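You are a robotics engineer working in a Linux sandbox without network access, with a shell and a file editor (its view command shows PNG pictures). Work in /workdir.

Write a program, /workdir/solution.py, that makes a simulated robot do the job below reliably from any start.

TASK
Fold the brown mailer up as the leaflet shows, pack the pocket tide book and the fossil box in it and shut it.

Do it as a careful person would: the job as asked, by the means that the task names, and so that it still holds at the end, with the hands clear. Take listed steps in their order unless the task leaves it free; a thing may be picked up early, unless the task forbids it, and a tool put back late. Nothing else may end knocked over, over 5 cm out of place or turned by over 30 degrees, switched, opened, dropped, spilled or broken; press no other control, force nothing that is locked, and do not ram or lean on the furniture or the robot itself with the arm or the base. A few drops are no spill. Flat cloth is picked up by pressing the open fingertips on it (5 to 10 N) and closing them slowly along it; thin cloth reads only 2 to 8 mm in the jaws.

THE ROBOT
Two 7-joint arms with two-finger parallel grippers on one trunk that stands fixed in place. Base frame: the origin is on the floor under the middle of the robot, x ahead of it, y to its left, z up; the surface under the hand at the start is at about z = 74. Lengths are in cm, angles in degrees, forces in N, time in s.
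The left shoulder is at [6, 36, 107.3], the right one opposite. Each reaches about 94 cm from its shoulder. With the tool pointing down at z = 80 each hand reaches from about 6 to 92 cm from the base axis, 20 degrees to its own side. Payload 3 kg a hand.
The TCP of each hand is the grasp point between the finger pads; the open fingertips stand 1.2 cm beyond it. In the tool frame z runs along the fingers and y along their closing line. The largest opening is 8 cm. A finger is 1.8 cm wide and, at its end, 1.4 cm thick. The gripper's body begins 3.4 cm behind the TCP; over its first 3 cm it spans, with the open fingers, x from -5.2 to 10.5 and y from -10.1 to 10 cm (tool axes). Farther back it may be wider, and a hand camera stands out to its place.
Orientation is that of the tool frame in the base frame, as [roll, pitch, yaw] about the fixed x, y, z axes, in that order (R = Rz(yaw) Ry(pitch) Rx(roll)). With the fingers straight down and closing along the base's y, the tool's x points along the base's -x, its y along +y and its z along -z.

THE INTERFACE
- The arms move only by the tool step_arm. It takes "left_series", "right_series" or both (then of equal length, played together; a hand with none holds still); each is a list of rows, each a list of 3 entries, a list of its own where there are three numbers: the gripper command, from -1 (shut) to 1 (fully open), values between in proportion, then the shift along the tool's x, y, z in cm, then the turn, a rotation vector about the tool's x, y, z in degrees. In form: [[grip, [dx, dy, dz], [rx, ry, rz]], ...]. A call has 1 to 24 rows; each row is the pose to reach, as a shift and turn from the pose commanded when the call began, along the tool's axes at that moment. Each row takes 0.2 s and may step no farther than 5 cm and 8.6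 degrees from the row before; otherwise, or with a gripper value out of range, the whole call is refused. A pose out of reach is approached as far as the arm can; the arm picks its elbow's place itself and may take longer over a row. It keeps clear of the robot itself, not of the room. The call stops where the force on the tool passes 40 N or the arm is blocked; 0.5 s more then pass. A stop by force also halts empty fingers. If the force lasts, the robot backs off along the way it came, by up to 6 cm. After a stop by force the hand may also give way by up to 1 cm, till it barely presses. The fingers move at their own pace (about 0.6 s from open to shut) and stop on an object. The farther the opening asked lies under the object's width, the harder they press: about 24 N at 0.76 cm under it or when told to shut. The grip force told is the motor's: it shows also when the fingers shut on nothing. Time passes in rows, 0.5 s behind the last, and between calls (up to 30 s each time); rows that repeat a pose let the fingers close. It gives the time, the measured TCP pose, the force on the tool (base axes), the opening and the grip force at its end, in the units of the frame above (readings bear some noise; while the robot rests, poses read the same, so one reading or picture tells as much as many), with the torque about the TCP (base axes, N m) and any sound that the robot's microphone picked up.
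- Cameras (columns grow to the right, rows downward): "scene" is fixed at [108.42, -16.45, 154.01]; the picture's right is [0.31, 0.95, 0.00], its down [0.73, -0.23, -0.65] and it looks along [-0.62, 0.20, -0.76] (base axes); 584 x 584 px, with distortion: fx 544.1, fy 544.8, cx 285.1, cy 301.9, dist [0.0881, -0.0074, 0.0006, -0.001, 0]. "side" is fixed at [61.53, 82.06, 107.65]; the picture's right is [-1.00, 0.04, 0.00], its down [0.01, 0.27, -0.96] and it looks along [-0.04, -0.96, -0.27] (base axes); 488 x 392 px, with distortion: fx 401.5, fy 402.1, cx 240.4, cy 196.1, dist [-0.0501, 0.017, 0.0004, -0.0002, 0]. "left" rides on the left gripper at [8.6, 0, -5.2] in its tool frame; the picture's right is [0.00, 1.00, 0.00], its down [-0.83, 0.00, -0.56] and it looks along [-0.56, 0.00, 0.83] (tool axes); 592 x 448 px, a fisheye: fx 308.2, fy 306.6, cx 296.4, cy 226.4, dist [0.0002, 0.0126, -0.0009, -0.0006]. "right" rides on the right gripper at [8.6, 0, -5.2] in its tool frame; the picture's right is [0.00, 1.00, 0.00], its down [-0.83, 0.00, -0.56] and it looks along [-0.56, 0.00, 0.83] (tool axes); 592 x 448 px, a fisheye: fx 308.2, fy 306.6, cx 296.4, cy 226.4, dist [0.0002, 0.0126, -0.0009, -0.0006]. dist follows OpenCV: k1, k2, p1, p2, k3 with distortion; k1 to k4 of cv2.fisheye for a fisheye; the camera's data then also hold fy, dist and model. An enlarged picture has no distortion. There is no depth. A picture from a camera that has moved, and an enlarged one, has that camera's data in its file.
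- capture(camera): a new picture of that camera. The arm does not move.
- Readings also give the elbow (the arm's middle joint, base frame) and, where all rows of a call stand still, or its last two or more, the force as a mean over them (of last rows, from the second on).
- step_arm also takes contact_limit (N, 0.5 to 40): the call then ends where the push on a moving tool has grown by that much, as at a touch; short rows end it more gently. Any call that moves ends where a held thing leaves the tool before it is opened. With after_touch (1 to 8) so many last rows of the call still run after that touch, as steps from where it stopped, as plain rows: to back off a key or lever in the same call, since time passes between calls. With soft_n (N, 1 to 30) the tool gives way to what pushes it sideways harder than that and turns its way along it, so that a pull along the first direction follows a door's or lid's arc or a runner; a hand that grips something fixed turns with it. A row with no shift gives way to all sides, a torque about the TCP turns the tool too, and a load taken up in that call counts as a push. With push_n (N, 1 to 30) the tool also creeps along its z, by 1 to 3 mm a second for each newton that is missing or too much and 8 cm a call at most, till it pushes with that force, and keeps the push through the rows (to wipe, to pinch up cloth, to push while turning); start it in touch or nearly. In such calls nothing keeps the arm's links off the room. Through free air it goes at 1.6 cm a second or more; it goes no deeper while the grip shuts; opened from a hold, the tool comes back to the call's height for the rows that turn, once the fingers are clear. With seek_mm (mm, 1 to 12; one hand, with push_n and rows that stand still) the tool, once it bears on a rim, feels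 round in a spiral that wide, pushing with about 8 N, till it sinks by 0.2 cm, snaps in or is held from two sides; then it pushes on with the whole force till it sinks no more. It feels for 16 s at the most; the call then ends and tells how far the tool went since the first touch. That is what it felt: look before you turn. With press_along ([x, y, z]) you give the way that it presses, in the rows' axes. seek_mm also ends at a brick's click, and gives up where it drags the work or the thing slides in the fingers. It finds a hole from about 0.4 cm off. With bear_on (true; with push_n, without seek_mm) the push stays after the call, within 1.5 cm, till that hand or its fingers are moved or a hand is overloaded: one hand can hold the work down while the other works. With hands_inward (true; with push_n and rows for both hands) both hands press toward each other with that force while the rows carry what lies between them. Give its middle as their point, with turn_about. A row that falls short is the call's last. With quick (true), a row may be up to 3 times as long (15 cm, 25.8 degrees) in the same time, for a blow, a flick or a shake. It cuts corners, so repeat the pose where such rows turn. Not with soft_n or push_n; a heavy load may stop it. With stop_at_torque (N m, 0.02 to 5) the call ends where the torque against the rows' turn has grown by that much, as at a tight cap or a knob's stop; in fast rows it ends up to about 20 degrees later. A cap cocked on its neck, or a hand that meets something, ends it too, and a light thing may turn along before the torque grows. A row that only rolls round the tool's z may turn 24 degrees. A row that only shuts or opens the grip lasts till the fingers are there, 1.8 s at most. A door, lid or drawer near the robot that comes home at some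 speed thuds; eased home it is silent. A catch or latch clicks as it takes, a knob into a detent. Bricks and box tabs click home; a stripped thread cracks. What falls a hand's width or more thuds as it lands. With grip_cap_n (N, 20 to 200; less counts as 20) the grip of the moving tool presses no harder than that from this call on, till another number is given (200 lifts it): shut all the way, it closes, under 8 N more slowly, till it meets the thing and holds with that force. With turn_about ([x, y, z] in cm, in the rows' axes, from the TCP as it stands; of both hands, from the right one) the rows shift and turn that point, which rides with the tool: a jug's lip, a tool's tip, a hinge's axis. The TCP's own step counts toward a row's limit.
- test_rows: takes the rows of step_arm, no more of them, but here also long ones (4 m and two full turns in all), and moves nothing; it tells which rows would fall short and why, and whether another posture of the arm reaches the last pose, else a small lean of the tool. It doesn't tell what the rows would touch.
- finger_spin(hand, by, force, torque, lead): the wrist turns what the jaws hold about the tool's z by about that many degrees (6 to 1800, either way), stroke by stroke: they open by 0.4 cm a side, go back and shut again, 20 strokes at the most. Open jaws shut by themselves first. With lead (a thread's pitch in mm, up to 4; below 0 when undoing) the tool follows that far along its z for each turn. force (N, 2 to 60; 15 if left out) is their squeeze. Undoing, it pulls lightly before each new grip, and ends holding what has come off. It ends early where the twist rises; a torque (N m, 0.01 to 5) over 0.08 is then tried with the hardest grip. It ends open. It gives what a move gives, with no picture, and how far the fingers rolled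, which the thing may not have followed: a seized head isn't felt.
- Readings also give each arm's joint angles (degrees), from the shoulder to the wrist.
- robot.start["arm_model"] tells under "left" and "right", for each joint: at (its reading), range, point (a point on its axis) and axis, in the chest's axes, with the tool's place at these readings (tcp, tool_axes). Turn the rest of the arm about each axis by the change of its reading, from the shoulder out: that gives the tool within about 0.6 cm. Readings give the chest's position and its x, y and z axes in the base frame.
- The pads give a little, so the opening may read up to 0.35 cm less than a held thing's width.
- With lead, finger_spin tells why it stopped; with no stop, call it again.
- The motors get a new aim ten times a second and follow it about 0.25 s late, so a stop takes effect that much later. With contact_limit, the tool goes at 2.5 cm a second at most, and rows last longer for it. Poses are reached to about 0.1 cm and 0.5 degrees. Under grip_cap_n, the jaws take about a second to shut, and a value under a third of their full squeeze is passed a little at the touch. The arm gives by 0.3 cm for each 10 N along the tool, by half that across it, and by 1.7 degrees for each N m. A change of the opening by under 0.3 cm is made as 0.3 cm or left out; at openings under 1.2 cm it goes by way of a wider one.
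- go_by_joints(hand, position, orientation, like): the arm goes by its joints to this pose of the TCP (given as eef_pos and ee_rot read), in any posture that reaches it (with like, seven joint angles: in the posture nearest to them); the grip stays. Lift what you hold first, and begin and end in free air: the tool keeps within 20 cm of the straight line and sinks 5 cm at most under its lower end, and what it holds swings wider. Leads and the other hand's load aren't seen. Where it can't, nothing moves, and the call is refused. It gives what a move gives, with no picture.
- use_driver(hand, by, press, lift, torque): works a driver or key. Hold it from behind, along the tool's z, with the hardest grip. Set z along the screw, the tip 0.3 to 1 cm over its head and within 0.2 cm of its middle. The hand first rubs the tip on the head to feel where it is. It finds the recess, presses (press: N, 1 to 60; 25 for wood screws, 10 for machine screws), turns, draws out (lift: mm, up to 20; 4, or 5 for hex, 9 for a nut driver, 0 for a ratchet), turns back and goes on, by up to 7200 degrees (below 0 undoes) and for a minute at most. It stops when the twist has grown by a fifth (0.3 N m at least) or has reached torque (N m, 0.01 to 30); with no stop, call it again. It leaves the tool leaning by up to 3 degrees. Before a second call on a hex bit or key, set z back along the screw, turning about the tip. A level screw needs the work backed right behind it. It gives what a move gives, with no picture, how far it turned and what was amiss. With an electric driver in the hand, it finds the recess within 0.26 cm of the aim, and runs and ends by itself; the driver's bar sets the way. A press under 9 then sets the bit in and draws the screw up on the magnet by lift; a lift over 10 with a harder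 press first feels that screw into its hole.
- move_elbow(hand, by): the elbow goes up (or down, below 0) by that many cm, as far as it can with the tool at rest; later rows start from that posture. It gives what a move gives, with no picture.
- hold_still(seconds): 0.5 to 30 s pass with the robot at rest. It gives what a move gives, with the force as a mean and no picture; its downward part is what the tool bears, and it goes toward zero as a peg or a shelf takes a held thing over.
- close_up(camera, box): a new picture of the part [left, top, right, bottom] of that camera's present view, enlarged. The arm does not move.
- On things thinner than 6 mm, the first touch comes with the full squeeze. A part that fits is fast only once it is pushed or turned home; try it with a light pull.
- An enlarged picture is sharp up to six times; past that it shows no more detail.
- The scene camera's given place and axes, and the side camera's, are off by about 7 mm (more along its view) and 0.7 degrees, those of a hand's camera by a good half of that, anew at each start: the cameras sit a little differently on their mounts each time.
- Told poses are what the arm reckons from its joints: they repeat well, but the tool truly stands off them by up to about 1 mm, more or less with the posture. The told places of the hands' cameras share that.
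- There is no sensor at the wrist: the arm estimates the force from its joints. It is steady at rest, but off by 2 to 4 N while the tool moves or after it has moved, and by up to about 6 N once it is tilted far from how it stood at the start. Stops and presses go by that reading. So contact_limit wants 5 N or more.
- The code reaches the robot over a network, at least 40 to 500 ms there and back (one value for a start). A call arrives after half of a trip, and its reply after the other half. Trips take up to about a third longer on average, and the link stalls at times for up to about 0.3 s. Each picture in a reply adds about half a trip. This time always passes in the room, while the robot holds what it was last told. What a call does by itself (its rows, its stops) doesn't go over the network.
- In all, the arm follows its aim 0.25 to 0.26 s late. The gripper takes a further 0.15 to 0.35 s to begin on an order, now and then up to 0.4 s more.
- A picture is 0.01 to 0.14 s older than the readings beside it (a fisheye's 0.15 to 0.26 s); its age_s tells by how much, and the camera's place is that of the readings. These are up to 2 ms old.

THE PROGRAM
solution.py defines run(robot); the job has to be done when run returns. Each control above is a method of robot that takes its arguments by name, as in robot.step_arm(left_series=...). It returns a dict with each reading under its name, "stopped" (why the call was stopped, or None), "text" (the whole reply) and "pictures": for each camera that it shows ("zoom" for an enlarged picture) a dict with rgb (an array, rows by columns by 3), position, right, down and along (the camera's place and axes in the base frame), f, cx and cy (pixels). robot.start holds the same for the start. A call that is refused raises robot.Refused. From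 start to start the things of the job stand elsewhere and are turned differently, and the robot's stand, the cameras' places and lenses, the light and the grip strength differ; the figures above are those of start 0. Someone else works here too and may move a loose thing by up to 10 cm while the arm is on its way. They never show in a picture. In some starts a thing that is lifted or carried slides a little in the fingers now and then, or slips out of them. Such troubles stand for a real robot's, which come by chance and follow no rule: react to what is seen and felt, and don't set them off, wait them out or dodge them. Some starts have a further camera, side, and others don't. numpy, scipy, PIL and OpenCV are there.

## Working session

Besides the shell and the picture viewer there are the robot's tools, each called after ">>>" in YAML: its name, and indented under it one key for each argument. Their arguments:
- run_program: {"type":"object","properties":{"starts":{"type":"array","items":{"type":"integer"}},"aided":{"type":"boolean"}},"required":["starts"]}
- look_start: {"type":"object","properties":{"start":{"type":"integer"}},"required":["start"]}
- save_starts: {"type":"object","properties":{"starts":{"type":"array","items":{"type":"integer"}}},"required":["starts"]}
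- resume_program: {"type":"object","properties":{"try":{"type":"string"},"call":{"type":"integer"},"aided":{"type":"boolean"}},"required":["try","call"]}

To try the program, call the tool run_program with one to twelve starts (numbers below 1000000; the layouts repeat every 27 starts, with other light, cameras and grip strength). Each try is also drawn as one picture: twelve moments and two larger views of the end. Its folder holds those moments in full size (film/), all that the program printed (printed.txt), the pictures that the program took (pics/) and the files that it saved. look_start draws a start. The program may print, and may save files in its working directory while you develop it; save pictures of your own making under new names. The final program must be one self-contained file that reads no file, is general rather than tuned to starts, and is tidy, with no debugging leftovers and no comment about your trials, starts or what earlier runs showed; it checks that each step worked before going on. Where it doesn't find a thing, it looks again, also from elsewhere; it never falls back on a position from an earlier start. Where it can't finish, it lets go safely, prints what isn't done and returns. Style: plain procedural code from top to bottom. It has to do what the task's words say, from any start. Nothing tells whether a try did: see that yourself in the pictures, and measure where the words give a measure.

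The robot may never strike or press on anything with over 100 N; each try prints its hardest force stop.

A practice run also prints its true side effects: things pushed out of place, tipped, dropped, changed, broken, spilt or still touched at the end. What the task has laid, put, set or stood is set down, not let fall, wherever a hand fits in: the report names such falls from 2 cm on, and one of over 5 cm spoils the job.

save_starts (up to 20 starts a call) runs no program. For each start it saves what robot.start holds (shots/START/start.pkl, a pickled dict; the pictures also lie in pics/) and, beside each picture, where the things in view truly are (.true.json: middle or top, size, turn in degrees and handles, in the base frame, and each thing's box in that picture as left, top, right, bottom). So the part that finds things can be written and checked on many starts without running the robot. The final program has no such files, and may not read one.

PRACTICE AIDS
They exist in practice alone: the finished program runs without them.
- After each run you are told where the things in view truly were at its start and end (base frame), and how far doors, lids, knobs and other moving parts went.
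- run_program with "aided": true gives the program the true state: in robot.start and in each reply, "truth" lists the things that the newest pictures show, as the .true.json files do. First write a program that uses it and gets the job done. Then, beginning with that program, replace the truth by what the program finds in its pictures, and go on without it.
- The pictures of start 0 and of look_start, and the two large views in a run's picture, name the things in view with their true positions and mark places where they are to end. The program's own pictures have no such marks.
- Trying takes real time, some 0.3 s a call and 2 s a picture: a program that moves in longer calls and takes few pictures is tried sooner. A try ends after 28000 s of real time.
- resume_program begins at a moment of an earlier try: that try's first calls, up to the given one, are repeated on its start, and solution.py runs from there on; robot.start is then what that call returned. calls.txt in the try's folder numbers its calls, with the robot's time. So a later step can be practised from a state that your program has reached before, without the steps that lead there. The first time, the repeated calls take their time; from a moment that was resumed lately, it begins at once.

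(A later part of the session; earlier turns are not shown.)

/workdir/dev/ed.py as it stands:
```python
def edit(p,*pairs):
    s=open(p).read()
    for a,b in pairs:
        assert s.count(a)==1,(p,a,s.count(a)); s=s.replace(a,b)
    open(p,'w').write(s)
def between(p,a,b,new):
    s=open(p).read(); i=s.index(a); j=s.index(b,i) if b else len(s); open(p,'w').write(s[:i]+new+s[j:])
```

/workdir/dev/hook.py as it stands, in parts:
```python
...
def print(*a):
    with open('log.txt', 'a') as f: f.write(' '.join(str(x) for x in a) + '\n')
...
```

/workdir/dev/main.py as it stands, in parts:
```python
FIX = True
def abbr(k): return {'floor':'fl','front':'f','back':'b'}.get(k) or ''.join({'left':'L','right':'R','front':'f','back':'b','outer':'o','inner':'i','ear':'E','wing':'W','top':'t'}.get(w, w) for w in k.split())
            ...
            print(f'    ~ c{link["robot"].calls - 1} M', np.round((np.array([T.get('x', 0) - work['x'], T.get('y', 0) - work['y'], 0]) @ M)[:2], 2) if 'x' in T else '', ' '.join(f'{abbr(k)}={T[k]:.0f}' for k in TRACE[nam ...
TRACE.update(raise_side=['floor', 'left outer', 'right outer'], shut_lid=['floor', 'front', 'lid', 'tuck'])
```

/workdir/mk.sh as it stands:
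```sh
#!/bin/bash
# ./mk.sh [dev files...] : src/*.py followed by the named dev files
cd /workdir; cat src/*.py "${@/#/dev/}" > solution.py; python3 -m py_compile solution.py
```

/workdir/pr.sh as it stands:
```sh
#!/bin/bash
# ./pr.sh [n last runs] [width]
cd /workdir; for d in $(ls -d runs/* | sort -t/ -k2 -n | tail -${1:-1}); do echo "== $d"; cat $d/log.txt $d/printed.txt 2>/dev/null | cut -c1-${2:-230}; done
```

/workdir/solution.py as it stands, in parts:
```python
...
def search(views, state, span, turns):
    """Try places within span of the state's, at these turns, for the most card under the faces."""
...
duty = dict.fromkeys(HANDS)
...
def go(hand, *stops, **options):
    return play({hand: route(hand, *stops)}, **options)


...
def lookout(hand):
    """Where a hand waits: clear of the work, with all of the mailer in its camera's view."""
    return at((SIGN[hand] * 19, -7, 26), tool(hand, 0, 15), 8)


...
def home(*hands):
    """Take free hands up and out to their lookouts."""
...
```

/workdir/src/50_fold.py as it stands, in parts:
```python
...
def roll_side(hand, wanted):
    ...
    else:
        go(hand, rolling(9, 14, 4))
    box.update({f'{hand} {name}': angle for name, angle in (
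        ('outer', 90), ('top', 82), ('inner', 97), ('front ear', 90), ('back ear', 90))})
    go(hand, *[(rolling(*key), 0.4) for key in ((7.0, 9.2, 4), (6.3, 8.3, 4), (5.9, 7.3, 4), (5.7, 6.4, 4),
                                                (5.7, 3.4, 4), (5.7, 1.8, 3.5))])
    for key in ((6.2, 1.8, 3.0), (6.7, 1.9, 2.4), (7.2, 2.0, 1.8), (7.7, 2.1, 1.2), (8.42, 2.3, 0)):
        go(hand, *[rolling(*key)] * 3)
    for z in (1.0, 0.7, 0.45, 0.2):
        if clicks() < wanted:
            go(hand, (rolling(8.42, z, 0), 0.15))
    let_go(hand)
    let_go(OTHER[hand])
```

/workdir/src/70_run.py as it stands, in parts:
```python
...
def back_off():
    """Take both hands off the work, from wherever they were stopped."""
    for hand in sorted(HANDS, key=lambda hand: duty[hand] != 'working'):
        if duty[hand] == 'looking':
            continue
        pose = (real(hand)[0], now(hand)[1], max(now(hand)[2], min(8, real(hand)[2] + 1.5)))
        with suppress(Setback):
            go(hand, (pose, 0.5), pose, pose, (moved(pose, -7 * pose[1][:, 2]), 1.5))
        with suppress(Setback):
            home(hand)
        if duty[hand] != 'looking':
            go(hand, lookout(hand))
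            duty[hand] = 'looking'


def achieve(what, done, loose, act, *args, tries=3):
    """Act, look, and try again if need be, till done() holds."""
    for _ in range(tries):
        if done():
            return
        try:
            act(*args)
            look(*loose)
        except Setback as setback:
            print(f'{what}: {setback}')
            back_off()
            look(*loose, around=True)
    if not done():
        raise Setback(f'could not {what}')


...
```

```bash
cd /workdir && ./pr.sh 2 200
```

```text
== runs/065_start0
  gbj c15 l dt4.6 [  7.  37. 140.] [ 16.  60. 127.] [-84.  55. 105. 142. -47.  59. -36.] [-0.02  0.05  0.03]
  gbj c16 r dt4.3 [  7. -37. 140.] [ 16. -60. 127.] [-84.  55. 105. 142. -47.  59. -36.] [-0.02 -0.03  0.04]
  [0 t29 cal] (49.6,3.9,-98) e(-0.02,-0.00,-0.2)  q0.98
  mount [ 0.07  0.3   0.27 -0.27  0.06  0.    0.12 -0.03 -0.18  0.01 -0.04  0.22] goal [ 40.   0. -90.] [ 50.   2. -90.] {'tide book': array([64., 28.]), 'fossil box': array([ 56., -26.])}
> slide the blank over the desk's edge c20 t=34
  gbj c27 r dt5.1 [-10. -36. 136.] [  8. -64. 124.] [-101.   66.  122.  164.  -46.   61.  -26.] [-0.02 -0.   -0.05]
  [1 t60 lr] (41.5,0.5,-91) e(-0.13,0.03,-0.2)  q0.99
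> slide the blank over the desk's edge c33 t=62
  gbj c39 r dt5.2 [-10. -37. 136.] [  7. -64. 124.] [-102.   67.  123.  165.  -46.   62.  -27.] [-0.01  0.04 -0.04]
  [2 t86 lr] (40.4,0.0,-90) e(-0.09,0.09,-0.1)  q0.99
> raise the front wall c45 t=88
  [3 t91 l] (40.4,0.0,-90) e(-0.07,0.13,-0.2)  q0.99
  [4 t116 lr] (40.4,0.1,-91) e(-0.01,0.03,0.5) f=46(+0) q1.00
> slide the blank back c58 t=117
  gbj c64 r dt3.8 [ -2. -27. 138.] [ 14. -61. 127.] [-89.  58. 112. 151. -48.  58. -31.] [-0.03 -0.05  0.01]
  [5 t142 lr] (46.3,1.3,-97) e(-0.03,0.04,0.1)  q1.00
> slide the blank back c70 t=145
  [6 t163 lr] (49.5,1.7,-91) e(-0.08,0.08,-0.2)  q1.00
> start the back crease c81 t=165
  gbj c82 l dt7.2 [ 16.  66. 115.] [  1.  38. 140.] [ 19. -24.  -2. 154.  19.  47. -87.] [0.03 0.03 0.01]
  [7 t174 l] (49.5,1.7,-91) e(-0.13,0.17,-0.2)  q1.00
  gbj c96 l dt4.5 [  0.  36. 140.] [ 12.  62. 125.] [-94.  61. 112. 151. -48.  62. -36.] [ 0.02  0.01 -0.04]
  [8 t210 lr] (50.3,1.9,-93) e(-0.02,0.08,-0.3) f=46(-1) q0.99
> raise the back wall c99 t=212
  [9 t217 l] (50.3,1.9,-93) e(0.02,0.01,-0.3)  q0.98
  gbj c110 r dt3.8 [ -1. -31. 139.] [ 14. -60. 127.] [-88.  56. 112. 151. -48.  57. -27.] [-0.04  0.01  0.05]
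  [10 t246 lr] (50.3,1.9,-93) e(0.03,0.10,-0.3)  q0.84
> set the front wall upright c113 t=247
  [11 t250 l] (50.3,1.9,-93) e(0.04,0.04,-0.3)  q0.83
  [12 t257 l] (50.3,1.9,-93) e(0.05,0.05,-0.2)  q0.81
  [13 t292 l] (50.7,2.0,-94) e(0.02,-0.05,-0.1) f=88(-1) q0.84
> set the back wall upright c130 t=293
  [14 t329 l] (50.7,2.0,-94) e(-0.08,-0.06,-0.1) b=91(+1) q0.85
  [15 t330 ll] (50.7,2.0,-94) e(-0.07,-0.02,-0.0)  q0.81
> fold the left back ear in c148 t=338
  [16 t363 ll] (50.6,2.0,-94) e(-0.04,0.03,0.1) b=73(-0) LbE=90(+0) q0.89
> fold the left front ear in c160 t=371
  gbj c161 l dt6.0 [ 10.  56. 132.] [  3.  38. 140.] [ 21. -20.  -6. 150.  17.  48. -90.] [-0.02 -0.05  0.  ]
  gbj c169 l dt4.6 [  3.  34. 140.] [ 13.  62. 126.] [-91.  60. 109. 147. -48.  63. -41.] [-0.01 -0.01 -0.01]
  [17 t409 ll] (50.6,2.0,-94) e(-0.04,-0.00,0.1) f=80(+1) LfE=92(-2) q0.89
  [18 t421 lrr] (50.5,1.9,-94) e(-0.03,0.07,0.2) RfE=-13(-1) RbE=-24(-1) q0.92
> fold the right back ear in c184 t=428
  [19 t432 r] (50.5,1.9,-94) e(-0.01,0.33,0.1)  q0.92
  [20 t438 r] (50.5,1.9,-94) e(-0.00,0.19,0.1)  q0.89
  [21 t465 rr] (50.5,1.9,-94) e(-0.07,0.14,0.3) b=69(-0) RbE=93(-0) q0.90
> fold the right front ear in c202 t=471
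  gbj c203 r dt5.4 [ 17. -62. 123.] [  2. -37. 140.] [ 21. -22.   4. 154.  21.  44. -77.] [ 0.03 -0.02  0.01]
  gbj c211 r dt4.4 [  2. -38. 140.] [ 15. -60. 127.] [-88.  56. 112. 151. -48.  57. -26.] [-0.01 -0.01  0.  ]
  [22 t509 rr] (50.5,1.9,-94) e(-0.05,0.10,0.3) f=72(+1) RfE=94(+0) q0.91
  [23 t520 lr] (50.5,1.9,-94) e(-0.08,0.05,0.2)  q0.92
> right the back wall c222 t=521
  gbj c223 l dt7.0 [ 13.  62. 126.] [  3.  38. 140.] [ 22. -20.  -6. 151.  17.  48. -89.] [-0.03 -0.03  0.02]
  [24 t532 r] (50.5,1.9,-94) e(-0.07,0.17,0.3)  q0.93
  gbj c231 l dt5.4 [  5.  44. 139.] [ 13.  62. 125.] [-92.  60. 110. 148. -48.  63. -40.] [-0.06  0.05  0.01]
  [25 t551 lr] (51.0,2.0,-96) e(-0.03,0.02,0.2)  q0.89
> right the front wall c234 t=552
  gbj c235 l dt6.0 [ 13.  62. 126.] [  4.  37. 140.] [ 20. -18.  -5. 148.  18.  48. -93.] [-0.01  0.   -0.04]
  [26 t562 r] (51.0,2.0,-96) e(-0.03,0.14,0.2)  q0.84
  gbj c243 l dt5.8 [  4.  37. 140.] [ 14.  62. 125.] [-90.  60. 108. 145. -48.  64. -43.] [0.   0.01 0.04]
  [27 t582 lr] (51.0,2.0,-96) e(-0.03,0.04,0.2)  q0.86
> raise the left side c246 t=583
  [28 t586 l] (51.0,2.0,-96) e(-0.07,-0.05,0.1)  q0.88
  [29 t593 l] (50.8,2.0,-96) e(-0.10,-0.05,0.0) f=90(-0) q0.91
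    ~ c255 M [-0.06  0.09] fl=0 Lo=0 Ro=0 | l F[-1.  0. -0.] | r F[ 4.  1. 15.]
    ~ c257 M [ 0.05 -0.08] fl=10 Lo=0 Ro=4 | l F[-1.  1. -0.] | r F[ 2. -1. -0.]
    ~ c259 M [ 0.05 -0.08] fl=10 Lo=0 Ro=4 | l F[-0.  1. -1.] | r F[ 3. -0. -0.]
    ~ c261 M [-0.06  0.09] fl=0 Lo=23 Ro=1 | l F[-0.  1. -2.] | r F[ 3. -0. 15.]
    ~ c263 M [-0.06  0.09] fl=0 Lo=90 Ro=1 | l F[ 0. -0.  1.] | r F[ 4.  0. 12.]
    ~ c266 M [-0.06  0.09] fl=0 Lo=47 Ro=1 | l F[-0. -1. -1.] | r F[ 3.  1. 12.]
  [30 t622 l] (50.8,2.0,-96) e(-0.04,0.03,-0.1) Lo=46(+1) q0.89
> lock the left side c270 t=624
  !! c280 heard: click, click
  gbj c285 l dt4.1 [  3.  29. 139.] [ 14.  62. 125.] [-90.  60. 108. 145. -48.  64. -44.] [-0.   -0.01  0.05]
  [31 t668 lr] (50.8,2.0,-96) e(-0.15,0.01,0.1) Lo=90(+1) q0.89
> raise the right side c292 t=670
  [32 t673 r] (50.8,2.0,-96) e(-0.11,0.20,0.0)  q0.88
  [33 t680 r] (50.5,2.0,-96) e(-0.04,0.22,-0.0) f=90(-0) q0.84
    ~ c301 M [0.21 0.07] fl=0 Lo=90 Ro=1 | l F[-1. -0. 14.] | r F[ 4. -1.  1.]
    ~ c303 M [ 0.11 -0.03] fl=10 Lo=90 Ro=-2 | l F[ 1.  1. -1.] | r F[ 3. -2.  0.]
    ~ c305 M [ 0.11 -0.03] fl=10 Lo=90 Ro=-2 | l F[ 1.  1. -0.] | r F[ 3.  1. -2.]
    ~ c307 M [0.11 0.05] fl=0 Lo=90 Ro=23 | l F[-0. -0. 15.] | r F[ 2. -1. -1.]
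    ~ c309 M [0.11 0.05] fl=0 Lo=90 Ro=90 | l F[ 0.  0. 15.] | r F[ 3. -1. -0.]
    ~ c312 M [0.11 0.05] fl=0 Lo=90 Ro=47 | l F[-1.  0. 13.] | r F[ 2. -0. -2.]
  gbj c315 r dt4.0 [ -1. -33. 139.] [ 14. -60. 128.] [-88.  56. 113. 152. -48.  56. -23.] [ 0.08 -0.02  0.04]
  [34 t713 r] (50.6,2.1,-96) e(-0.07,0.17,-0.2) Ro=46(+1) q0.81
> lock the right side c317 t=715
  !! c327 heard: click, click
  gbj c332 r dt3.7 [ -2. -30. 139.] [ 14. -60. 128.] [-88.  55. 113. 152. -48.  55. -22.] [ 0.05  0.05 -0.03]
  [35 t759 lr] (50.6,2.1,-96) e(-0.09,0.07,0.2) Ro=90(+3) q0.84
> pack the tide book c339 t=760
  aim tide book [ 64.6  28.5 -66.8   0.8] err [0.01 0.14] 0.2
  [37 t779 r] (50.6,2.1,-96) e(-0.05,0.15,0.2)  q0.83
  [38 t783 r] (50.6,2.1,-96) e(-0.09,0.16,0.0)  q0.60
  !! c355 stopped in row 6 (left hand): the force on the tool changed by as much as was asked; the commanded pose now lies on the row's line, as far along as the tool got
  [39 t796 lr] (50.6,2.4,-96) e(-0.08,0.01,-0.1)  q0.86
> pack the fossil box c360 t=798
  aim fossil box [ 55.  -28.8  32.9   0.8] err [-0.12  0.13] -0.1
  [41 t814 l] (50.6,2.4,-96) e(-0.08,-0.12,-0.3)  q0.89
  [42 t819 l] (50.6,2.4,-96) e(-0.05,-0.12,0.3)  q0.64
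  !! c376 stopped in row 5 (right hand): the force on the tool changed by as much as was asked; the commanded pose now lies on the row's line, as far along as the tool got
  [43 t832 lr] (50.6,2.4,-96) e(-0.08,0.01,-0.1)  q0.87
  [44 t833 lrlr] (50.6,2.4,-96) e(-0.08,0.01,-0.2) LW=0(+0) RW=0(-0) q0.83
> fold the left wing c392 t=847
  gbj c393 l dt5.8 [ 14.  63. 124.] [  4.  38. 140.] [ 20. -19.  -6. 149.  17.  48. -93.] [-0.02  0.06  0.05]
  [45 t857 l] (50.6,2.4,-96) e(-0.18,0.08,-0.0)  q0.87
  [46 t864 l] (50.5,2.5,-96) e(-0.11,0.04,0.3)  q0.77
  gbj c408 l dt4.4 [  4.  37. 140.] [ 13.  62. 125.] [-91.  60. 109. 146. -48.  64. -44.] [-0.02  0.1   0.01]
  [47 t893 ll] (50.5,2.6,-96) e(-0.12,-0.03,0.5) LW=92(-1) q0.77
> fold the right wing c414 t=900
  gbj c419 r dt4.8 [ 16. -62. 124.] [  1. -37. 140.] [ 21. -23.   5. 154.  22.  43. -74.] [-0.02 -0.05  0.04]
  [48 t919 r] (50.5,2.6,-96) e(-0.09,0.08,0.4)  q0.90
  [49 t926 r] (50.5,2.6,-95) e(-0.01,0.11,-0.3)  q0.79
  gbj c434 r dt5.0 [  1. -37. 140.] [ 15. -60. 128.] [-87.  56. 112. 151. -48.  56. -23.] [ 0.06  0.05 -0.02]
  [50 t956 rr] (50.5,2.6,-95) e(-0.04,0.10,-0.4) RW=92(-1) q0.77
> crease the tuck flap c440 t=963
  gbj c451 l dt4.6 [  4.  37. 140.] [ 13.  62. 125.] [-91.  61. 109. 146. -48.  64. -43.] [ 0.05 -0.01  0.06]
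  [51 t991 lr] (50.6,2.6,-95) e(-0.06,-0.04,-0.1) tuck=15(-0) q0.90
> shut the lid c454 t=992
    ~ c455 M [-0.05  0.06] fl=0 lid=2 tuck=15 | r F[ 0.  0. -0.]
  [52 t996 l] (50.6,2.6,-95) e(-0.07,-0.11,0.1)  q0.89
    ~ c459 M [-0.12  0.06] fl=0 lid=2 tuck=16 | r F[ 1. -1.  4.]
    ~ c461 M [-0.12  0.06] fl=0 f=90 lid=6 tuck=88 | r F[0. 1. 2.]
    ~ c463 M [-0.1  -0.14] fl=0 f=90 lid=9 tuck=114 | r F[ 0. -2.  3.]
    ~ c465 M [ 0.   -0.13] fl=0 f=90 lid=67 tuck=117 | r F[ 3. -0.  3.]
    ~ c467 M [-0.14 -0.85] fl=0 f=89 lid=89 tuck=91 | r F[2. 0. 4.]
    ~ c469 M [-0.14 -0.85] fl=0 f=89 lid=91 tuck=88 | r F[ 5. -1. 14.]
    ~ c472 M [-0.14 -0.85] fl=0 f=89 lid=92 tuck=88 | r F[ 3.  0. -2.]
  [53 t1041 lr] (49.7,2.7,-95) e(-0.16,-0.02,0.1)  q0.81
DONE 1042.5
== runs/065_start7
  gbj c15 l dt4.4 [  6.  36. 140.] [ 17.  60. 127.] [-84.  55. 105. 142. -47.  59. -36.] [ 0.03  0.04 -0.03]
  gbj c16 r dt4.3 [  7. -37. 140.] [ 17. -60. 127.] [-84.  55. 105. 142. -47.  59. -36.] [-0.01  0.    0.02]
  gbj c21 r dt1.8 [ 26. -52. 128.] [ 25. -51. 129.] [-58.  48.  92. 126. -43.  56. -39.] [-0.06  0.    0.06]
  [0 t29 cal] (58.2,11.3,-84) e(0.02,-0.02,0.0)  q0.91
  mount [-0.16 -0.2   0.18  0.04  0.3   0.38  0.28  0.14  0.56  0.02 -0.01  0.05] goal [ 50.   2. -92.] [ 51.5   4.  -92. ] {'tide book': array([70., 42.]), 'fossil box': array([ 60., -21.])}
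> slide the blank over the desk's edge c21 t=36
  gbj c28 r dt4.4 [  1. -32. 139.] [ 16. -60. 128.] [-85.  55. 110. 148. -48.  57. -29.] [-0.04  0.01  0.  ]
  [1 t62 lr] (51.5,2.8,-90) e(-0.04,0.05,-0.4)  q0.99
> slide the blank over the desk's edge c34 t=64
  [2 t81 lr] (50.3,2.0,-92) e(0.01,0.07,0.1)  q0.99
> raise the front wall c45 t=83
  [3 t86 l] (50.3,2.0,-92) e(0.02,-0.00,0.0)  q0.99
  [4 t111 lr] (50.4,2.1,-92) e(0.08,0.04,-0.4) f=47(+0) q0.99
> start the back crease c58 t=112
  gbj c59 l dt5.8 [ 13.  63. 125.] [  3.  38. 140.] [ 18. -21.  -2. 151.  19.  48. -89.] [ 0.04 -0.01 -0.02]
  [5 t120 l] (50.4,2.1,-92) e(0.04,0.04,-0.5)  q1.00
  gbj c73 l dt5.1 [  2.  36. 140.] [ 13.  62. 125.] [-92.  60. 110. 149. -48.  62. -39.] [-0.05 -0.02  0.01]
  [6 t156 lr] (51.3,2.3,-95) e(0.08,0.03,0.1) f=47(+0) q1.00
> raise the back wall c76 t=157
  [7 t162 l] (51.3,2.3,-95) e(0.12,-0.03,0.0)  q0.98
  gbj c87 r dt4.3 [ -0. -31. 139.] [ 15. -60. 128.] [-87.  55. 111. 150. -48.  56. -25.] [-0.03  0.05  0.03]
  [8 t192 lr] (51.3,2.3,-95) e(0.09,0.09,-0.0)  q0.97
> set the front wall upright c90 t=193
  [9 t196 l] (51.3,2.3,-95) e(0.13,-0.01,-0.1)  q0.98
  [10 t202 l] (51.3,2.3,-95) e(0.13,-0.01,-0.1)  q0.97
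  [11 t238 l] (51.9,2.3,-96) e(0.03,-0.01,-0.3) f=88(-2) q0.97
> set the back wall upright c107 t=239
  [12 t277 l] (51.8,2.4,-96) e(0.03,-0.20,0.1) b=91(+1) q0.85
  [13 t278 ll] (51.7,2.4,-96) e(0.09,-0.12,0.0)  q0.83
> fold the left back ear in c125 t=285
  [14 t311 ll] (51.7,2.4,-96) e(-0.01,-0.11,0.1) b=73(+0) LbE=91(-2) q0.88
> fold the left front ear in c137 t=317
  gbj c138 l dt5.6 [ 12.  56. 132.] [  5.  37. 140.] [ 20. -16.  -6. 147.  18.  49. -93.] [ 0.03 -0.05 -0.01]
  gbj c146 l dt3.7 [  4.  33. 140.] [ 15.  62. 126.] [-88.  59. 107. 144. -48.  64. -44.] [ 0.01 -0.09  0.03]
  [15 t355 ll] (51.7,2.4,-96) e(-0.02,-0.10,0.1) f=81(+3) LfE=92(+2) q0.90
  [16 t366 lrr] (51.6,2.3,-96) e(-0.02,0.03,0.2) RfE=-13(-1) RbE=-22(-1) q0.91
> fold the right back ear in c161 t=373
  [17 t377 r] (51.6,2.3,-96) e(0.02,0.23,0.3)  q0.93
  [18 t383 r] (51.6,2.3,-96) e(-0.01,0.18,0.4)  q0.90
  [19 t411 rr] (51.6,2.3,-96) e(-0.05,0.07,0.4) b=68(-1) RbE=96(-3) q0.90
> fold the right front ear in c179 t=417
  gbj c180 r dt5.4 [ 17. -62. 124.] [  2. -37. 140.] [ 20. -21.   5. 153.  22.  43. -75.] [ 0.03 -0.01  0.02]
  gbj c188 r dt5.3 [  3. -37. 140.] [ 15. -60. 128.] [-86.  55. 111. 150. -48.  56. -24.] [0.02 0.   0.  ]
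  [20 t456 rr] (51.6,2.3,-96) e(-0.06,0.07,0.5) f=72(+2) RfE=93(-0) q0.90
  [21 t468 lr] (51.6,2.3,-96) e(-0.03,0.02,0.2)  q0.92
> right the back wall c199 t=469
  gbj c200 l dt6.2 [ 14.  62. 126.] [  5.  37. 140.] [ 19. -17.  -5. 147.  18.  49. -94.] [-0.01  0.    0.03]
  [22 t479 r] (51.6,2.3,-96) e(-0.06,0.16,0.4)  q0.93
  gbj c208 l dt5.6 [  7.  46. 138.] [ 14.  62. 126.] [-90.  59. 108. 145. -48.  64. -44.] [-0.02  0.07 -0.02]
  [23 t498 lr] (51.8,2.3,-96) e(-0.03,0.06,-0.4)  q0.89
> right the front wall c211 t=500
  gbj c212 l dt6.1 [ 14.  62. 126.] [  5.  37. 140.] [ 19. -16.  -5. 147.  18.  49. -94.] [ 0.    0.07 -0.03]
  [24 t510 r] (51.8,2.3,-96) e(-0.06,0.12,-0.3)  q0.87
  gbj c220 l dt4.1 [  5.  36. 140.] [ 14.  62. 125.] [-89.  60. 107. 144. -48.  64. -45.] [ 0.    0.08 -0.05]
  [25 t527 lr] (51.7,2.4,-96) e(-0.03,0.01,0.1)  q0.88
> raise the left side c223 t=528
  [26 t532 l] (51.7,2.4,-96) e(-0.01,-0.16,0.2)  q0.88
  [27 t539 l] (51.5,2.4,-96) e(0.03,-0.07,0.0) f=90(-2) q0.89
    ~ c232 M [-0.07 -0.04] fl=0 Lo=0 Ro=0 | l F[-1.  0.  0.] | r F[ 3. -1. 15.]
    ~ c234 M [-0.06 -0.24] fl=11 Lo=0 Ro=4 | l F[-0.  0.  0.] | r F[ 0. -1. -0.]
    ~ c236 M [-0.06 -0.24] fl=11 Lo=0 Ro=4 | l F[ 0.  1. -1.] | r F[ 1. -1.  0.]
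    ~ c238 M [-0.08  0.06] fl=0 Lo=23 Ro=1 | l F[ 0. -0. -1.] | r F[ 2. -0. 12.]
    ~ c240 M [-0.08  0.06] fl=0 Lo=90 Ro=1 | l F[ 0.  0. -0.] | r F[ 1. -1. 13.]
    ~ c243 M [-0.08  0.06] fl=0 Lo=47 Ro=1 | l F[-0.  0. -1.] | r F[ 2. -1. 13.]
  [28 t568 l] (51.6,2.4,-96) e(0.01,-0.03,0.1) Lo=47(+1) q0.90
> lock the left side c247 t=570
  !! c258 heard: click, click
  gbj c263 l dt3.6 [  4.  30. 139.] [ 14.  62. 125.] [-89.  60. 107. 144. -48.  63. -44.] [ 0.1   0.03 -0.01]
  [29 t617 lr] (51.6,2.4,-96) e(-0.03,-0.01,0.2) Lo=90(+1) q0.88
> raise the right side c270 t=618
  [30 t622 r] (51.6,2.4,-96) e(-0.03,0.13,0.3)  q0.93
  [31 t629 r] (51.3,2.4,-96) e(0.06,0.20,0.3) f=90(-0) q0.92
    ~ c279 M [ 0.2  -0.04] fl=0 Lo=90 Ro=1 | l F[-0. -2. 14.] | r F[ 1. -1. -0.]
    ~ c281 M [-0.   -0.05] fl=10 Lo=90 Ro=-1 | l F[-0. -1. -0.] | r F[ 1. -1. -1.]
    ~ c283 M [-0.   -0.05] fl=10 Lo=90 Ro=-1 | l F[-0. -1. -0.] | r F[ 1. -1. -0.]
    ~ c285 M [ 0.2  -0.04] fl=0 Lo=90 Ro=24 | l F[ 1. -3. 15.] | r F[ 0. -1. -2.]
    ~ c287 M [ 0.2  -0.04] fl=0 Lo=90 Ro=90 | l F[-1. -3. 15.] | r F[ 1. -2.  1.]
    ~ c290 M [ 0.2  -0.04] fl=0 Lo=90 Ro=47 | l F[-3. -3. 14.] | r F[ 1. -0. -0.]
  gbj c293 r dt3.8 [  0. -32. 139.] [ 15. -60. 128.] [-86.  55. 112. 150. -48.  56. -23.] [0.01 0.03 0.04]
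  [32 t662 r] (51.3,2.4,-96) e(0.11,0.22,0.1) Ro=47(+1) q0.83
> lock the right side c295 t=663
  !! c306 heard: click, click stopped in row 3 (right hand): the force on the tool passed its limit at 41 N (the readings are from after the stop); the commanded pose is now the measured one
lock the right side: stopped in row 3 (right hand): the force on the tool passed its limit at 41 N (the readings are from after the stop); the commanded pose is now the measured one
  gbj c309 r dt3.8 [ -1. -30. 139.] [ 15. -60. 128.] [-87.  54. 112. 150. -48.  55. -23.] [-0.04 -0.01  0.01]
  [33 t707 lrlrlrlr] (51.4,2.5,-96) e(0.12,0.07,0.4) Ro=90(+1) q0.82
> pack the tide book c327 t=727
  aim tide book [ 69.8  43.  -30.6   0.8] err [-0.12  0.02] -0.6
  [35 t746 r] (51.4,2.5,-96) e(0.08,0.15,0.2)  q0.93
  [36 t750 r] (51.4,2.5,-96) e(0.11,0.15,-0.1)  q0.69
  !! c343 stopped in row 6 (left hand): the force on the tool changed by as much as was asked; the commanded pose now lies on the row's line, as far along as the tool got
  [37 t764 lr] (51.4,2.8,-96) e(0.01,-0.05,0.0)  q0.88
> pack the fossil box c348 t=765
  aim fossil box [ 61.5 -22.5  35.5   0.8] err [-0.18  0.1 ] -0.5
  [39 t781 l] (51.4,2.8,-96) e(0.10,-0.15,0.1)  q0.88
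  [40 t786 l] (51.4,2.8,-96) e(0.10,-0.15,0.4)  q0.68
  !! c364 stopped in row 5 (right hand): the force on the tool changed by as much as was asked; the commanded pose now lies on the row's line, as far along as the tool got
  [41 t798 lr] (51.4,2.8,-96) e(0.07,-0.05,0.1)  q0.86
  [42 t800 lrlr] (51.4,2.8,-96) e(0.09,-0.02,-0.0) LW=0(+1) RW=0(-1) q0.85
> fold the left wing c380 t=814
  gbj c381 l dt6.9 [ 14.  62. 125.] [  5.  37. 140.] [ 18. -17.  -5. 148.  18.  49. -94.] [-0.02 -0.01 -0.06]
  [43 t825 l] (51.4,2.8,-96) e(-0.01,-0.05,0.1)  q0.86
  [44 t832 l] (51.4,2.8,-96) e(-0.00,-0.04,0.5)  q0.74
  gbj c396 l dt4.6 [  5.  37. 140.] [ 14.  62. 125.] [-90.  60. 108. 145. -48.  64. -44.] [0.01 0.01 0.07]
  [45 t861 ll] (51.4,2.8,-96) e(0.06,-0.02,0.5) LW=91(-1) q0.76
> fold the right wing c402 t=868
  gbj c407 r dt4.6 [  2. -36. 140.] [ 15. -59. 128.] [-86.  55. 111. 150. -48.  55. -24.] [ 0.    0.01 -0.02]
  gbj c408 r dt4.8 [ 15. -59. 128.] [  2. -37. 140.] [ 21. -21.   5. 152.  22.  43. -74.] [-0.1   0.02  0.02]
  [46 t890 r] (51.4,2.9,-96) e(0.05,0.00,0.1)  q0.92
  [47 t897 r] (51.4,2.9,-96) e(0.06,0.05,0.2)  q0.80
  gbj c423 r dt4.5 [  2. -36. 140.] [ 15. -59. 128.] [-86.  54. 111. 150. -48.  55. -23.] [ 0.   -0.02  0.  ]
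  [48 t926 rr] (51.4,2.9,-96) e(0.02,0.08,0.3) RW=92(-2) q0.77
> crease the tuck flap c429 t=933
  [49 t957 lr] (51.5,2.8,-95) e(-0.03,-0.01,-0.3) tuck=15(-1) q0.88
> shut the lid c442 t=958
    ~ c443 M [-0.01  0.02] fl=0 lid=1 tuck=15 | r F[ 1. -1.  0.]
  [50 t962 l] (51.5,2.8,-95) e(-0.01,-0.08,0.0)  q0.89
    ~ c447 M [-0.09  0.01] fl=0 lid=1 tuck=15 | r F[ 2. -1.  3.]
    ~ c449 M [-0.09  0.01] fl=0 f=90 lid=6 tuck=88 | r F[ 0. -2.  3.]
    ~ c451 M [-0.05 -0.39] fl=0 f=90 lid=7 tuck=118 | r F[-1. -2.  3.]
  !! c453 stopped in row 24 (right hand): the held thing left the tool; the commanded pose is now the measured one
    ~ c453 M [-0.02 -0.79] fl=0 f=90 lid=66 tuck=127 | r F[ 1. -1.  2.]
    ~ c455 M [ 0.13 -1.38] fl=0 f=89 lid=89 tuck=90 | r F[ 2. -1.  3.]
    ~ c457 M [ 0.13 -1.38] fl=0 f=89 lid=91 tuck=88 | r F[ 4. -1. 15.]
    ~ c460 M [ 0.13 -1.38] fl=0 f=89 lid=91 tuck=88 | r F[ 1. -0. -1.]
  [51 t1006 lr] (50.1,2.7,-95) e(-0.03,0.08,-0.2)  q0.75
DONE 1007.6
```

View /workdir/runs/065_start0/film.png

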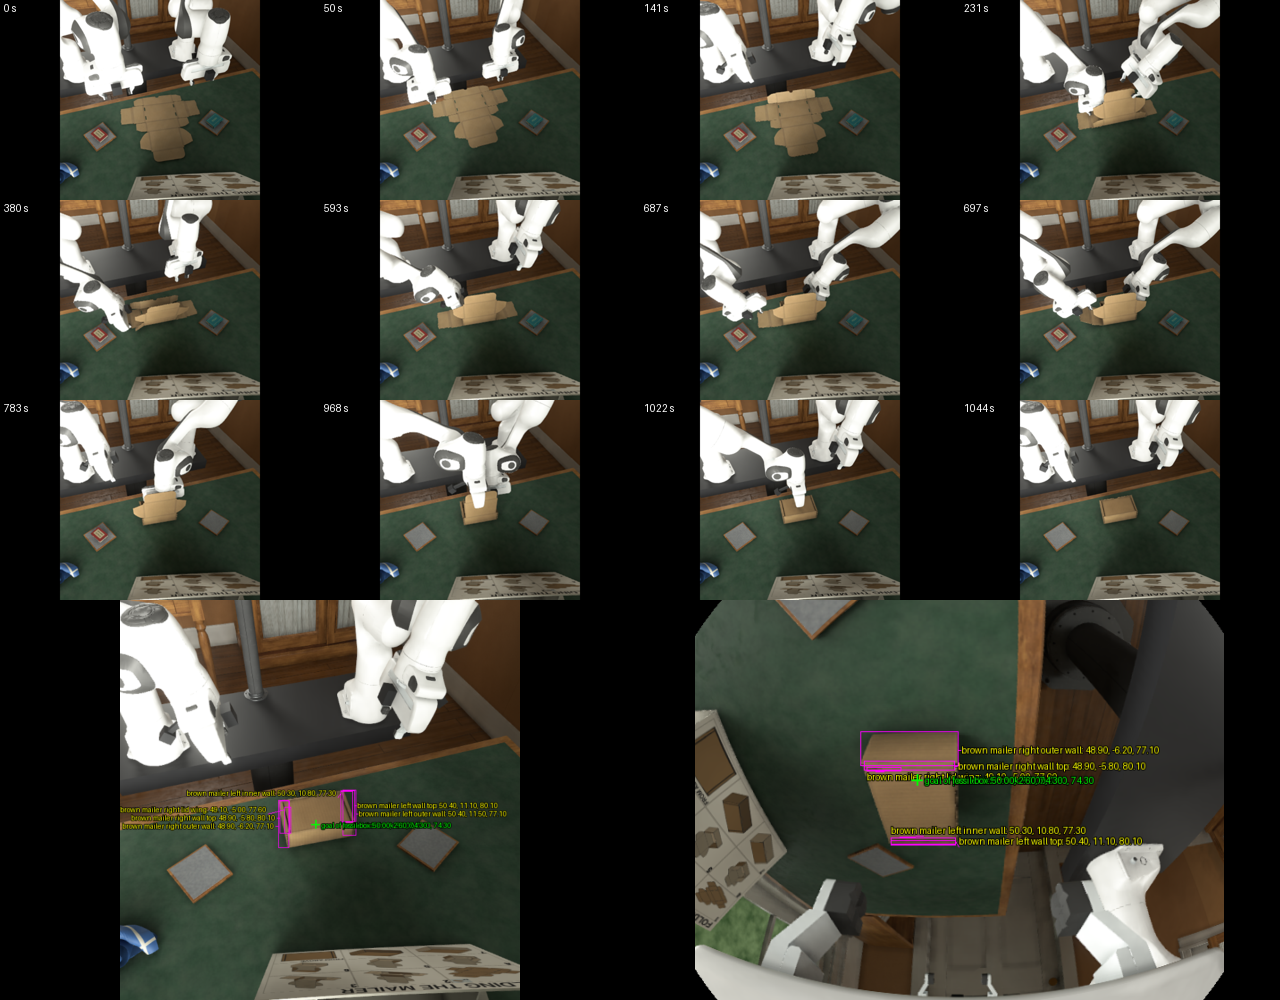

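```bash
cd /workdir && cp solution.py tmp/sol_065.py && cp -r src tmp/src_065 && cat > tmp/e1.py <<'E'
import sys; sys.path.insert(0,'dev')
from ed import edit
edit('src/50_fold.py', ("for z in (1.0, 0.7, 0.45, 0.2):", "for z in np.arange(1.0, 0.1, -0.15):"))
edit('src/70_run.py',
 ("""        with suppress(Setback):
            home(hand)
        if duty[hand] != 'looking':
            go(hand, lookout(hand))
            duty[hand] = 'looking'
""", """        with suppress(Setback):
            home(hand)
        if duty[hand] != 'looking':
            go(hand, lookout(hand))
            duty[hand] = 'looking'
"""),
 ("""    except Setback as setback:
        print(f'The job is not done: {setback}.')
        back_off()
""", """    except (Setback, robot.Refused) as setback:
        print(f'The job is not done: {setback}.')
        with suppress(Setback, robot.Refused):
            back_off()
"""))
edit('dev/main.py', ("FIX = True", "FIX = False"), ("TRACE.update(raise_side=['floor', 'left outer', 'right outer'], shut_lid=['floor', 'front', 'lid', 'tuck'])", "TRACE.update()"))
E
python3 tmp/e1.py && ./mk.sh hook.py main.py
cat > sm.py <<'E'
"""python3 sm.py n : condensed logs of the last n tries"""
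import sys,glob,re,os
for d in sorted(glob.glob('runs/*'),key=os.path.getmtime)[-int(sys.argv[1]):] if sys.argv[1].isdigit() and len(sys.argv[1])<3 else sorted(glob.glob(f'runs/{sys.argv[1]}*')):
    print('==',d); out=[]; seen=set(); worst=[0,0,0]; low=1
    for f in ('log.txt','printed.txt'):
        if not os.path.exists(f'{d}/{f}'): continue
        step=''
        for l in open(f'{d}/{f}'):
            l=l.rstrip()
            if l.startswith('  gbj') or l.startswith('  mount') or 'as much as was asked' in l or l.endswith('heard: click, click'): continue
            if l.startswith('>'):
                step=l; k=l.rsplit(' c',1)[0]
                if k in seen and 'slide' not in k: print('AGAIN',l); step=''
                seen.add(k); continue
            m=re.search(r'e\(([-\d.]+),([-\d.]+),([-\d.]+)\)',l)
            if l.startswith('  ['):
                e=[abs(float(x)) for x in m.groups()] if m else [0,0,0]; worst=[max(a,b) for a,b in zip(worst,e)]; low=min(low,float(l.split(' q')[-1].split()[0]))
                big=[int(x) for x in re.findall(r'\(([-+]\d+)\)',l)]
                if not('BAD' in l or 'cal]' in l or max(e[:2])>0.4 or e[2]>1.2 or max(map(abs,big+[0]))>4): continue
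            if l.startswith('  aim'):
                e=[abs(float(x)) for x in re.findall(r'-?[\d.]+',l.split('err')[1])]
                if max(e[:2])<0.35 and e[2]<2.5: continue
            if step: print(step); step=''
            print(l[:int(sys.argv[2]) if len(sys.argv)>2 else 170])
    if os.path.exists(f'{d}/log.txt'): print('  worst',worst,'lowest q',low,'slides',open(f'{d}/log.txt').read().count('> slide'))
E
python3 sm.py 065
```

```text
== runs/065_start0
  [0 t29 cal] (49.6,3.9,-98) e(-0.02,-0.00,-0.2)  q0.98
> raise the left side c246 t=583
    ~ c255 M [-0.06  0.09] fl=0 Lo=0 Ro=0 | l F[-1.  0. -0.] | r F[ 4.  1. 15.]
    ~ c257 M [ 0.05 -0.08] fl=10 Lo=0 Ro=4 | l F[-1.  1. -0.] | r F[ 2. -1. -0.]
    ~ c259 M [ 0.05 -0.08] fl=10 Lo=0 Ro=4 | l F[-0.  1. -1.] | r F[ 3. -0. -0.]
    ~ c261 M [-0.06  0.09] fl=0 Lo=23 Ro=1 | l F[-0.  1. -2.] | r F[ 3. -0. 15.]
    ~ c263 M [-0.06  0.09] fl=0 Lo=90 Ro=1 | l F[ 0. -0.  1.] | r F[ 4.  0. 12.]
    ~ c266 M [-0.06  0.09] fl=0 Lo=47 Ro=1 | l F[-0. -1. -1.] | r F[ 3.  1. 12.]
> raise the right side c292 t=670
    ~ c301 M [0.21 0.07] fl=0 Lo=90 Ro=1 | l F[-1. -0. 14.] | r F[ 4. -1.  1.]
    ~ c303 M [ 0.11 -0.03] fl=10 Lo=90 Ro=-2 | l F[ 1.  1. -1.] | r F[ 3. -2.  0.]
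    ~ c305 M [ 0.11 -0.03] fl=10 Lo=90 Ro=-2 | l F[ 1.  1. -0.] | r F[ 3.  1. -2.]
    ~ c307 M [0.11 0.05] fl=0 Lo=90 Ro=23 | l F[-0. -0. 15.] | r F[ 2. -1. -1.]
    ~ c309 M [0.11 0.05] fl=0 Lo=90 Ro=90 | l F[ 0.  0. 15.] | r F[ 3. -1. -0.]
    ~ c312 M [0.11 0.05] fl=0 Lo=90 Ro=47 | l F[-1.  0. 13.] | r F[ 2. -0. -2.]
> shut the lid c454 t=992
    ~ c455 M [-0.05  0.06] fl=0 lid=2 tuck=15 | r F[ 0.  0. -0.]
    ~ c459 M [-0.12  0.06] fl=0 lid=2 tuck=16 | r F[ 1. -1.  4.]
    ~ c461 M [-0.12  0.06] fl=0 f=90 lid=6 tuck=88 | r F[0. 1. 2.]
    ~ c463 M [-0.1  -0.14] fl=0 f=90 lid=9 tuck=114 | r F[ 0. -2.  3.]
    ~ c465 M [ 0.   -0.13] fl=0 f=90 lid=67 tuck=117 | r F[ 3. -0.  3.]
    ~ c467 M [-0.14 -0.85] fl=0 f=89 lid=89 tuck=91 | r F[2. 0. 4.]
    ~ c469 M [-0.14 -0.85] fl=0 f=89 lid=91 tuck=88 | r F[ 5. -1. 14.]
    ~ c472 M [-0.14 -0.85] fl=0 f=89 lid=92 tuck=88 | r F[ 3.  0. -2.]
DONE 1042.5
  worst [0.18, 0.33, 0.5] lowest q 0.6 slides 4
== runs/065_start7
  [0 t29 cal] (58.2,11.3,-84) e(0.02,-0.02,0.0)  q0.91
> raise the left side c223 t=528
    ~ c232 M [-0.07 -0.04] fl=0 Lo=0 Ro=0 | l F[-1.  0.  0.] | r F[ 3. -1. 15.]
    ~ c234 M [-0.06 -0.24] fl=11 Lo=0 Ro=4 | l F[-0.  0.  0.] | r F[ 0. -1. -0.]
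    ~ c236 M [-0.06 -0.24] fl=11 Lo=0 Ro=4 | l F[ 0.  1. -1.] | r F[ 1. -1.  0.]
    ~ c238 M [-0.08  0.06] fl=0 Lo=23 Ro=1 | l F[ 0. -0. -1.] | r F[ 2. -0. 12.]
    ~ c240 M [-0.08  0.06] fl=0 Lo=90 Ro=1 | l F[ 0.  0. -0.] | r F[ 1. -1. 13.]
    ~ c243 M [-0.08  0.06] fl=0 Lo=47 Ro=1 | l F[-0.  0. -1.] | r F[ 2. -1. 13.]
> raise the right side c270 t=618
    ~ c279 M [ 0.2  -0.04] fl=0 Lo=90 Ro=1 | l F[-0. -2. 14.] | r F[ 1. -1. -0.]
    ~ c281 M [-0.   -0.05] fl=10 Lo=90 Ro=-1 | l F[-0. -1. -0.] | r F[ 1. -1. -1.]
    ~ c283 M [-0.   -0.05] fl=10 Lo=90 Ro=-1 | l F[-0. -1. -0.] | r F[ 1. -1. -0.]
    ~ c285 M [ 0.2  -0.04] fl=0 Lo=90 Ro=24 | l F[ 1. -3. 15.] | r F[ 0. -1. -2.]
    ~ c287 M [ 0.2  -0.04] fl=0 Lo=90 Ro=90 | l F[-1. -3. 15.] | r F[ 1. -2.  1.]
    ~ c290 M [ 0.2  -0.04] fl=0 Lo=90 Ro=47 | l F[-3. -3. 14.] | r F[ 1. -0. -0.]
> lock the right side c295 t=663
  !! c306 heard: click, click stopped in row 3 (right hand): the force on the tool passed its limit at 41 N (the readings are from after the stop); the commanded pose is 
lock the right side: stopped in row 3 (right hand): the force on the tool passed its limit at 41 N (the readings are from after the stop); the commanded pose is now the m
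> shut the lid c442 t=958
    ~ c443 M [-0.01  0.02] fl=0 lid=1 tuck=15 | r F[ 1. -1.  0.]
    ~ c447 M [-0.09  0.01] fl=0 lid=1 tuck=15 | r F[ 2. -1.  3.]
    ~ c449 M [-0.09  0.01] fl=0 f=90 lid=6 tuck=88 | r F[ 0. -2.  3.]
    ~ c451 M [-0.05 -0.39] fl=0 f=90 lid=7 tuck=118 | r F[-1. -2.  3.]
  !! c453 stopped in row 24 (right hand): the held thing left the tool; the commanded pose is now the measured one
    ~ c453 M [-0.02 -0.79] fl=0 f=90 lid=66 tuck=127 | r F[ 1. -1.  2.]
    ~ c455 M [ 0.13 -1.38] fl=0 f=89 lid=89 tuck=90 | r F[ 2. -1.  3.]
    ~ c457 M [ 0.13 -1.38] fl=0 f=89 lid=91 tuck=88 | r F[ 4. -1. 15.]
    ~ c460 M [ 0.13 -1.38] fl=0 f=89 lid=91 tuck=88 | r F[ 1. -0. -1.]
DONE 1007.6
  worst [0.13, 0.23, 0.5] lowest q 0.68 slides 2
```

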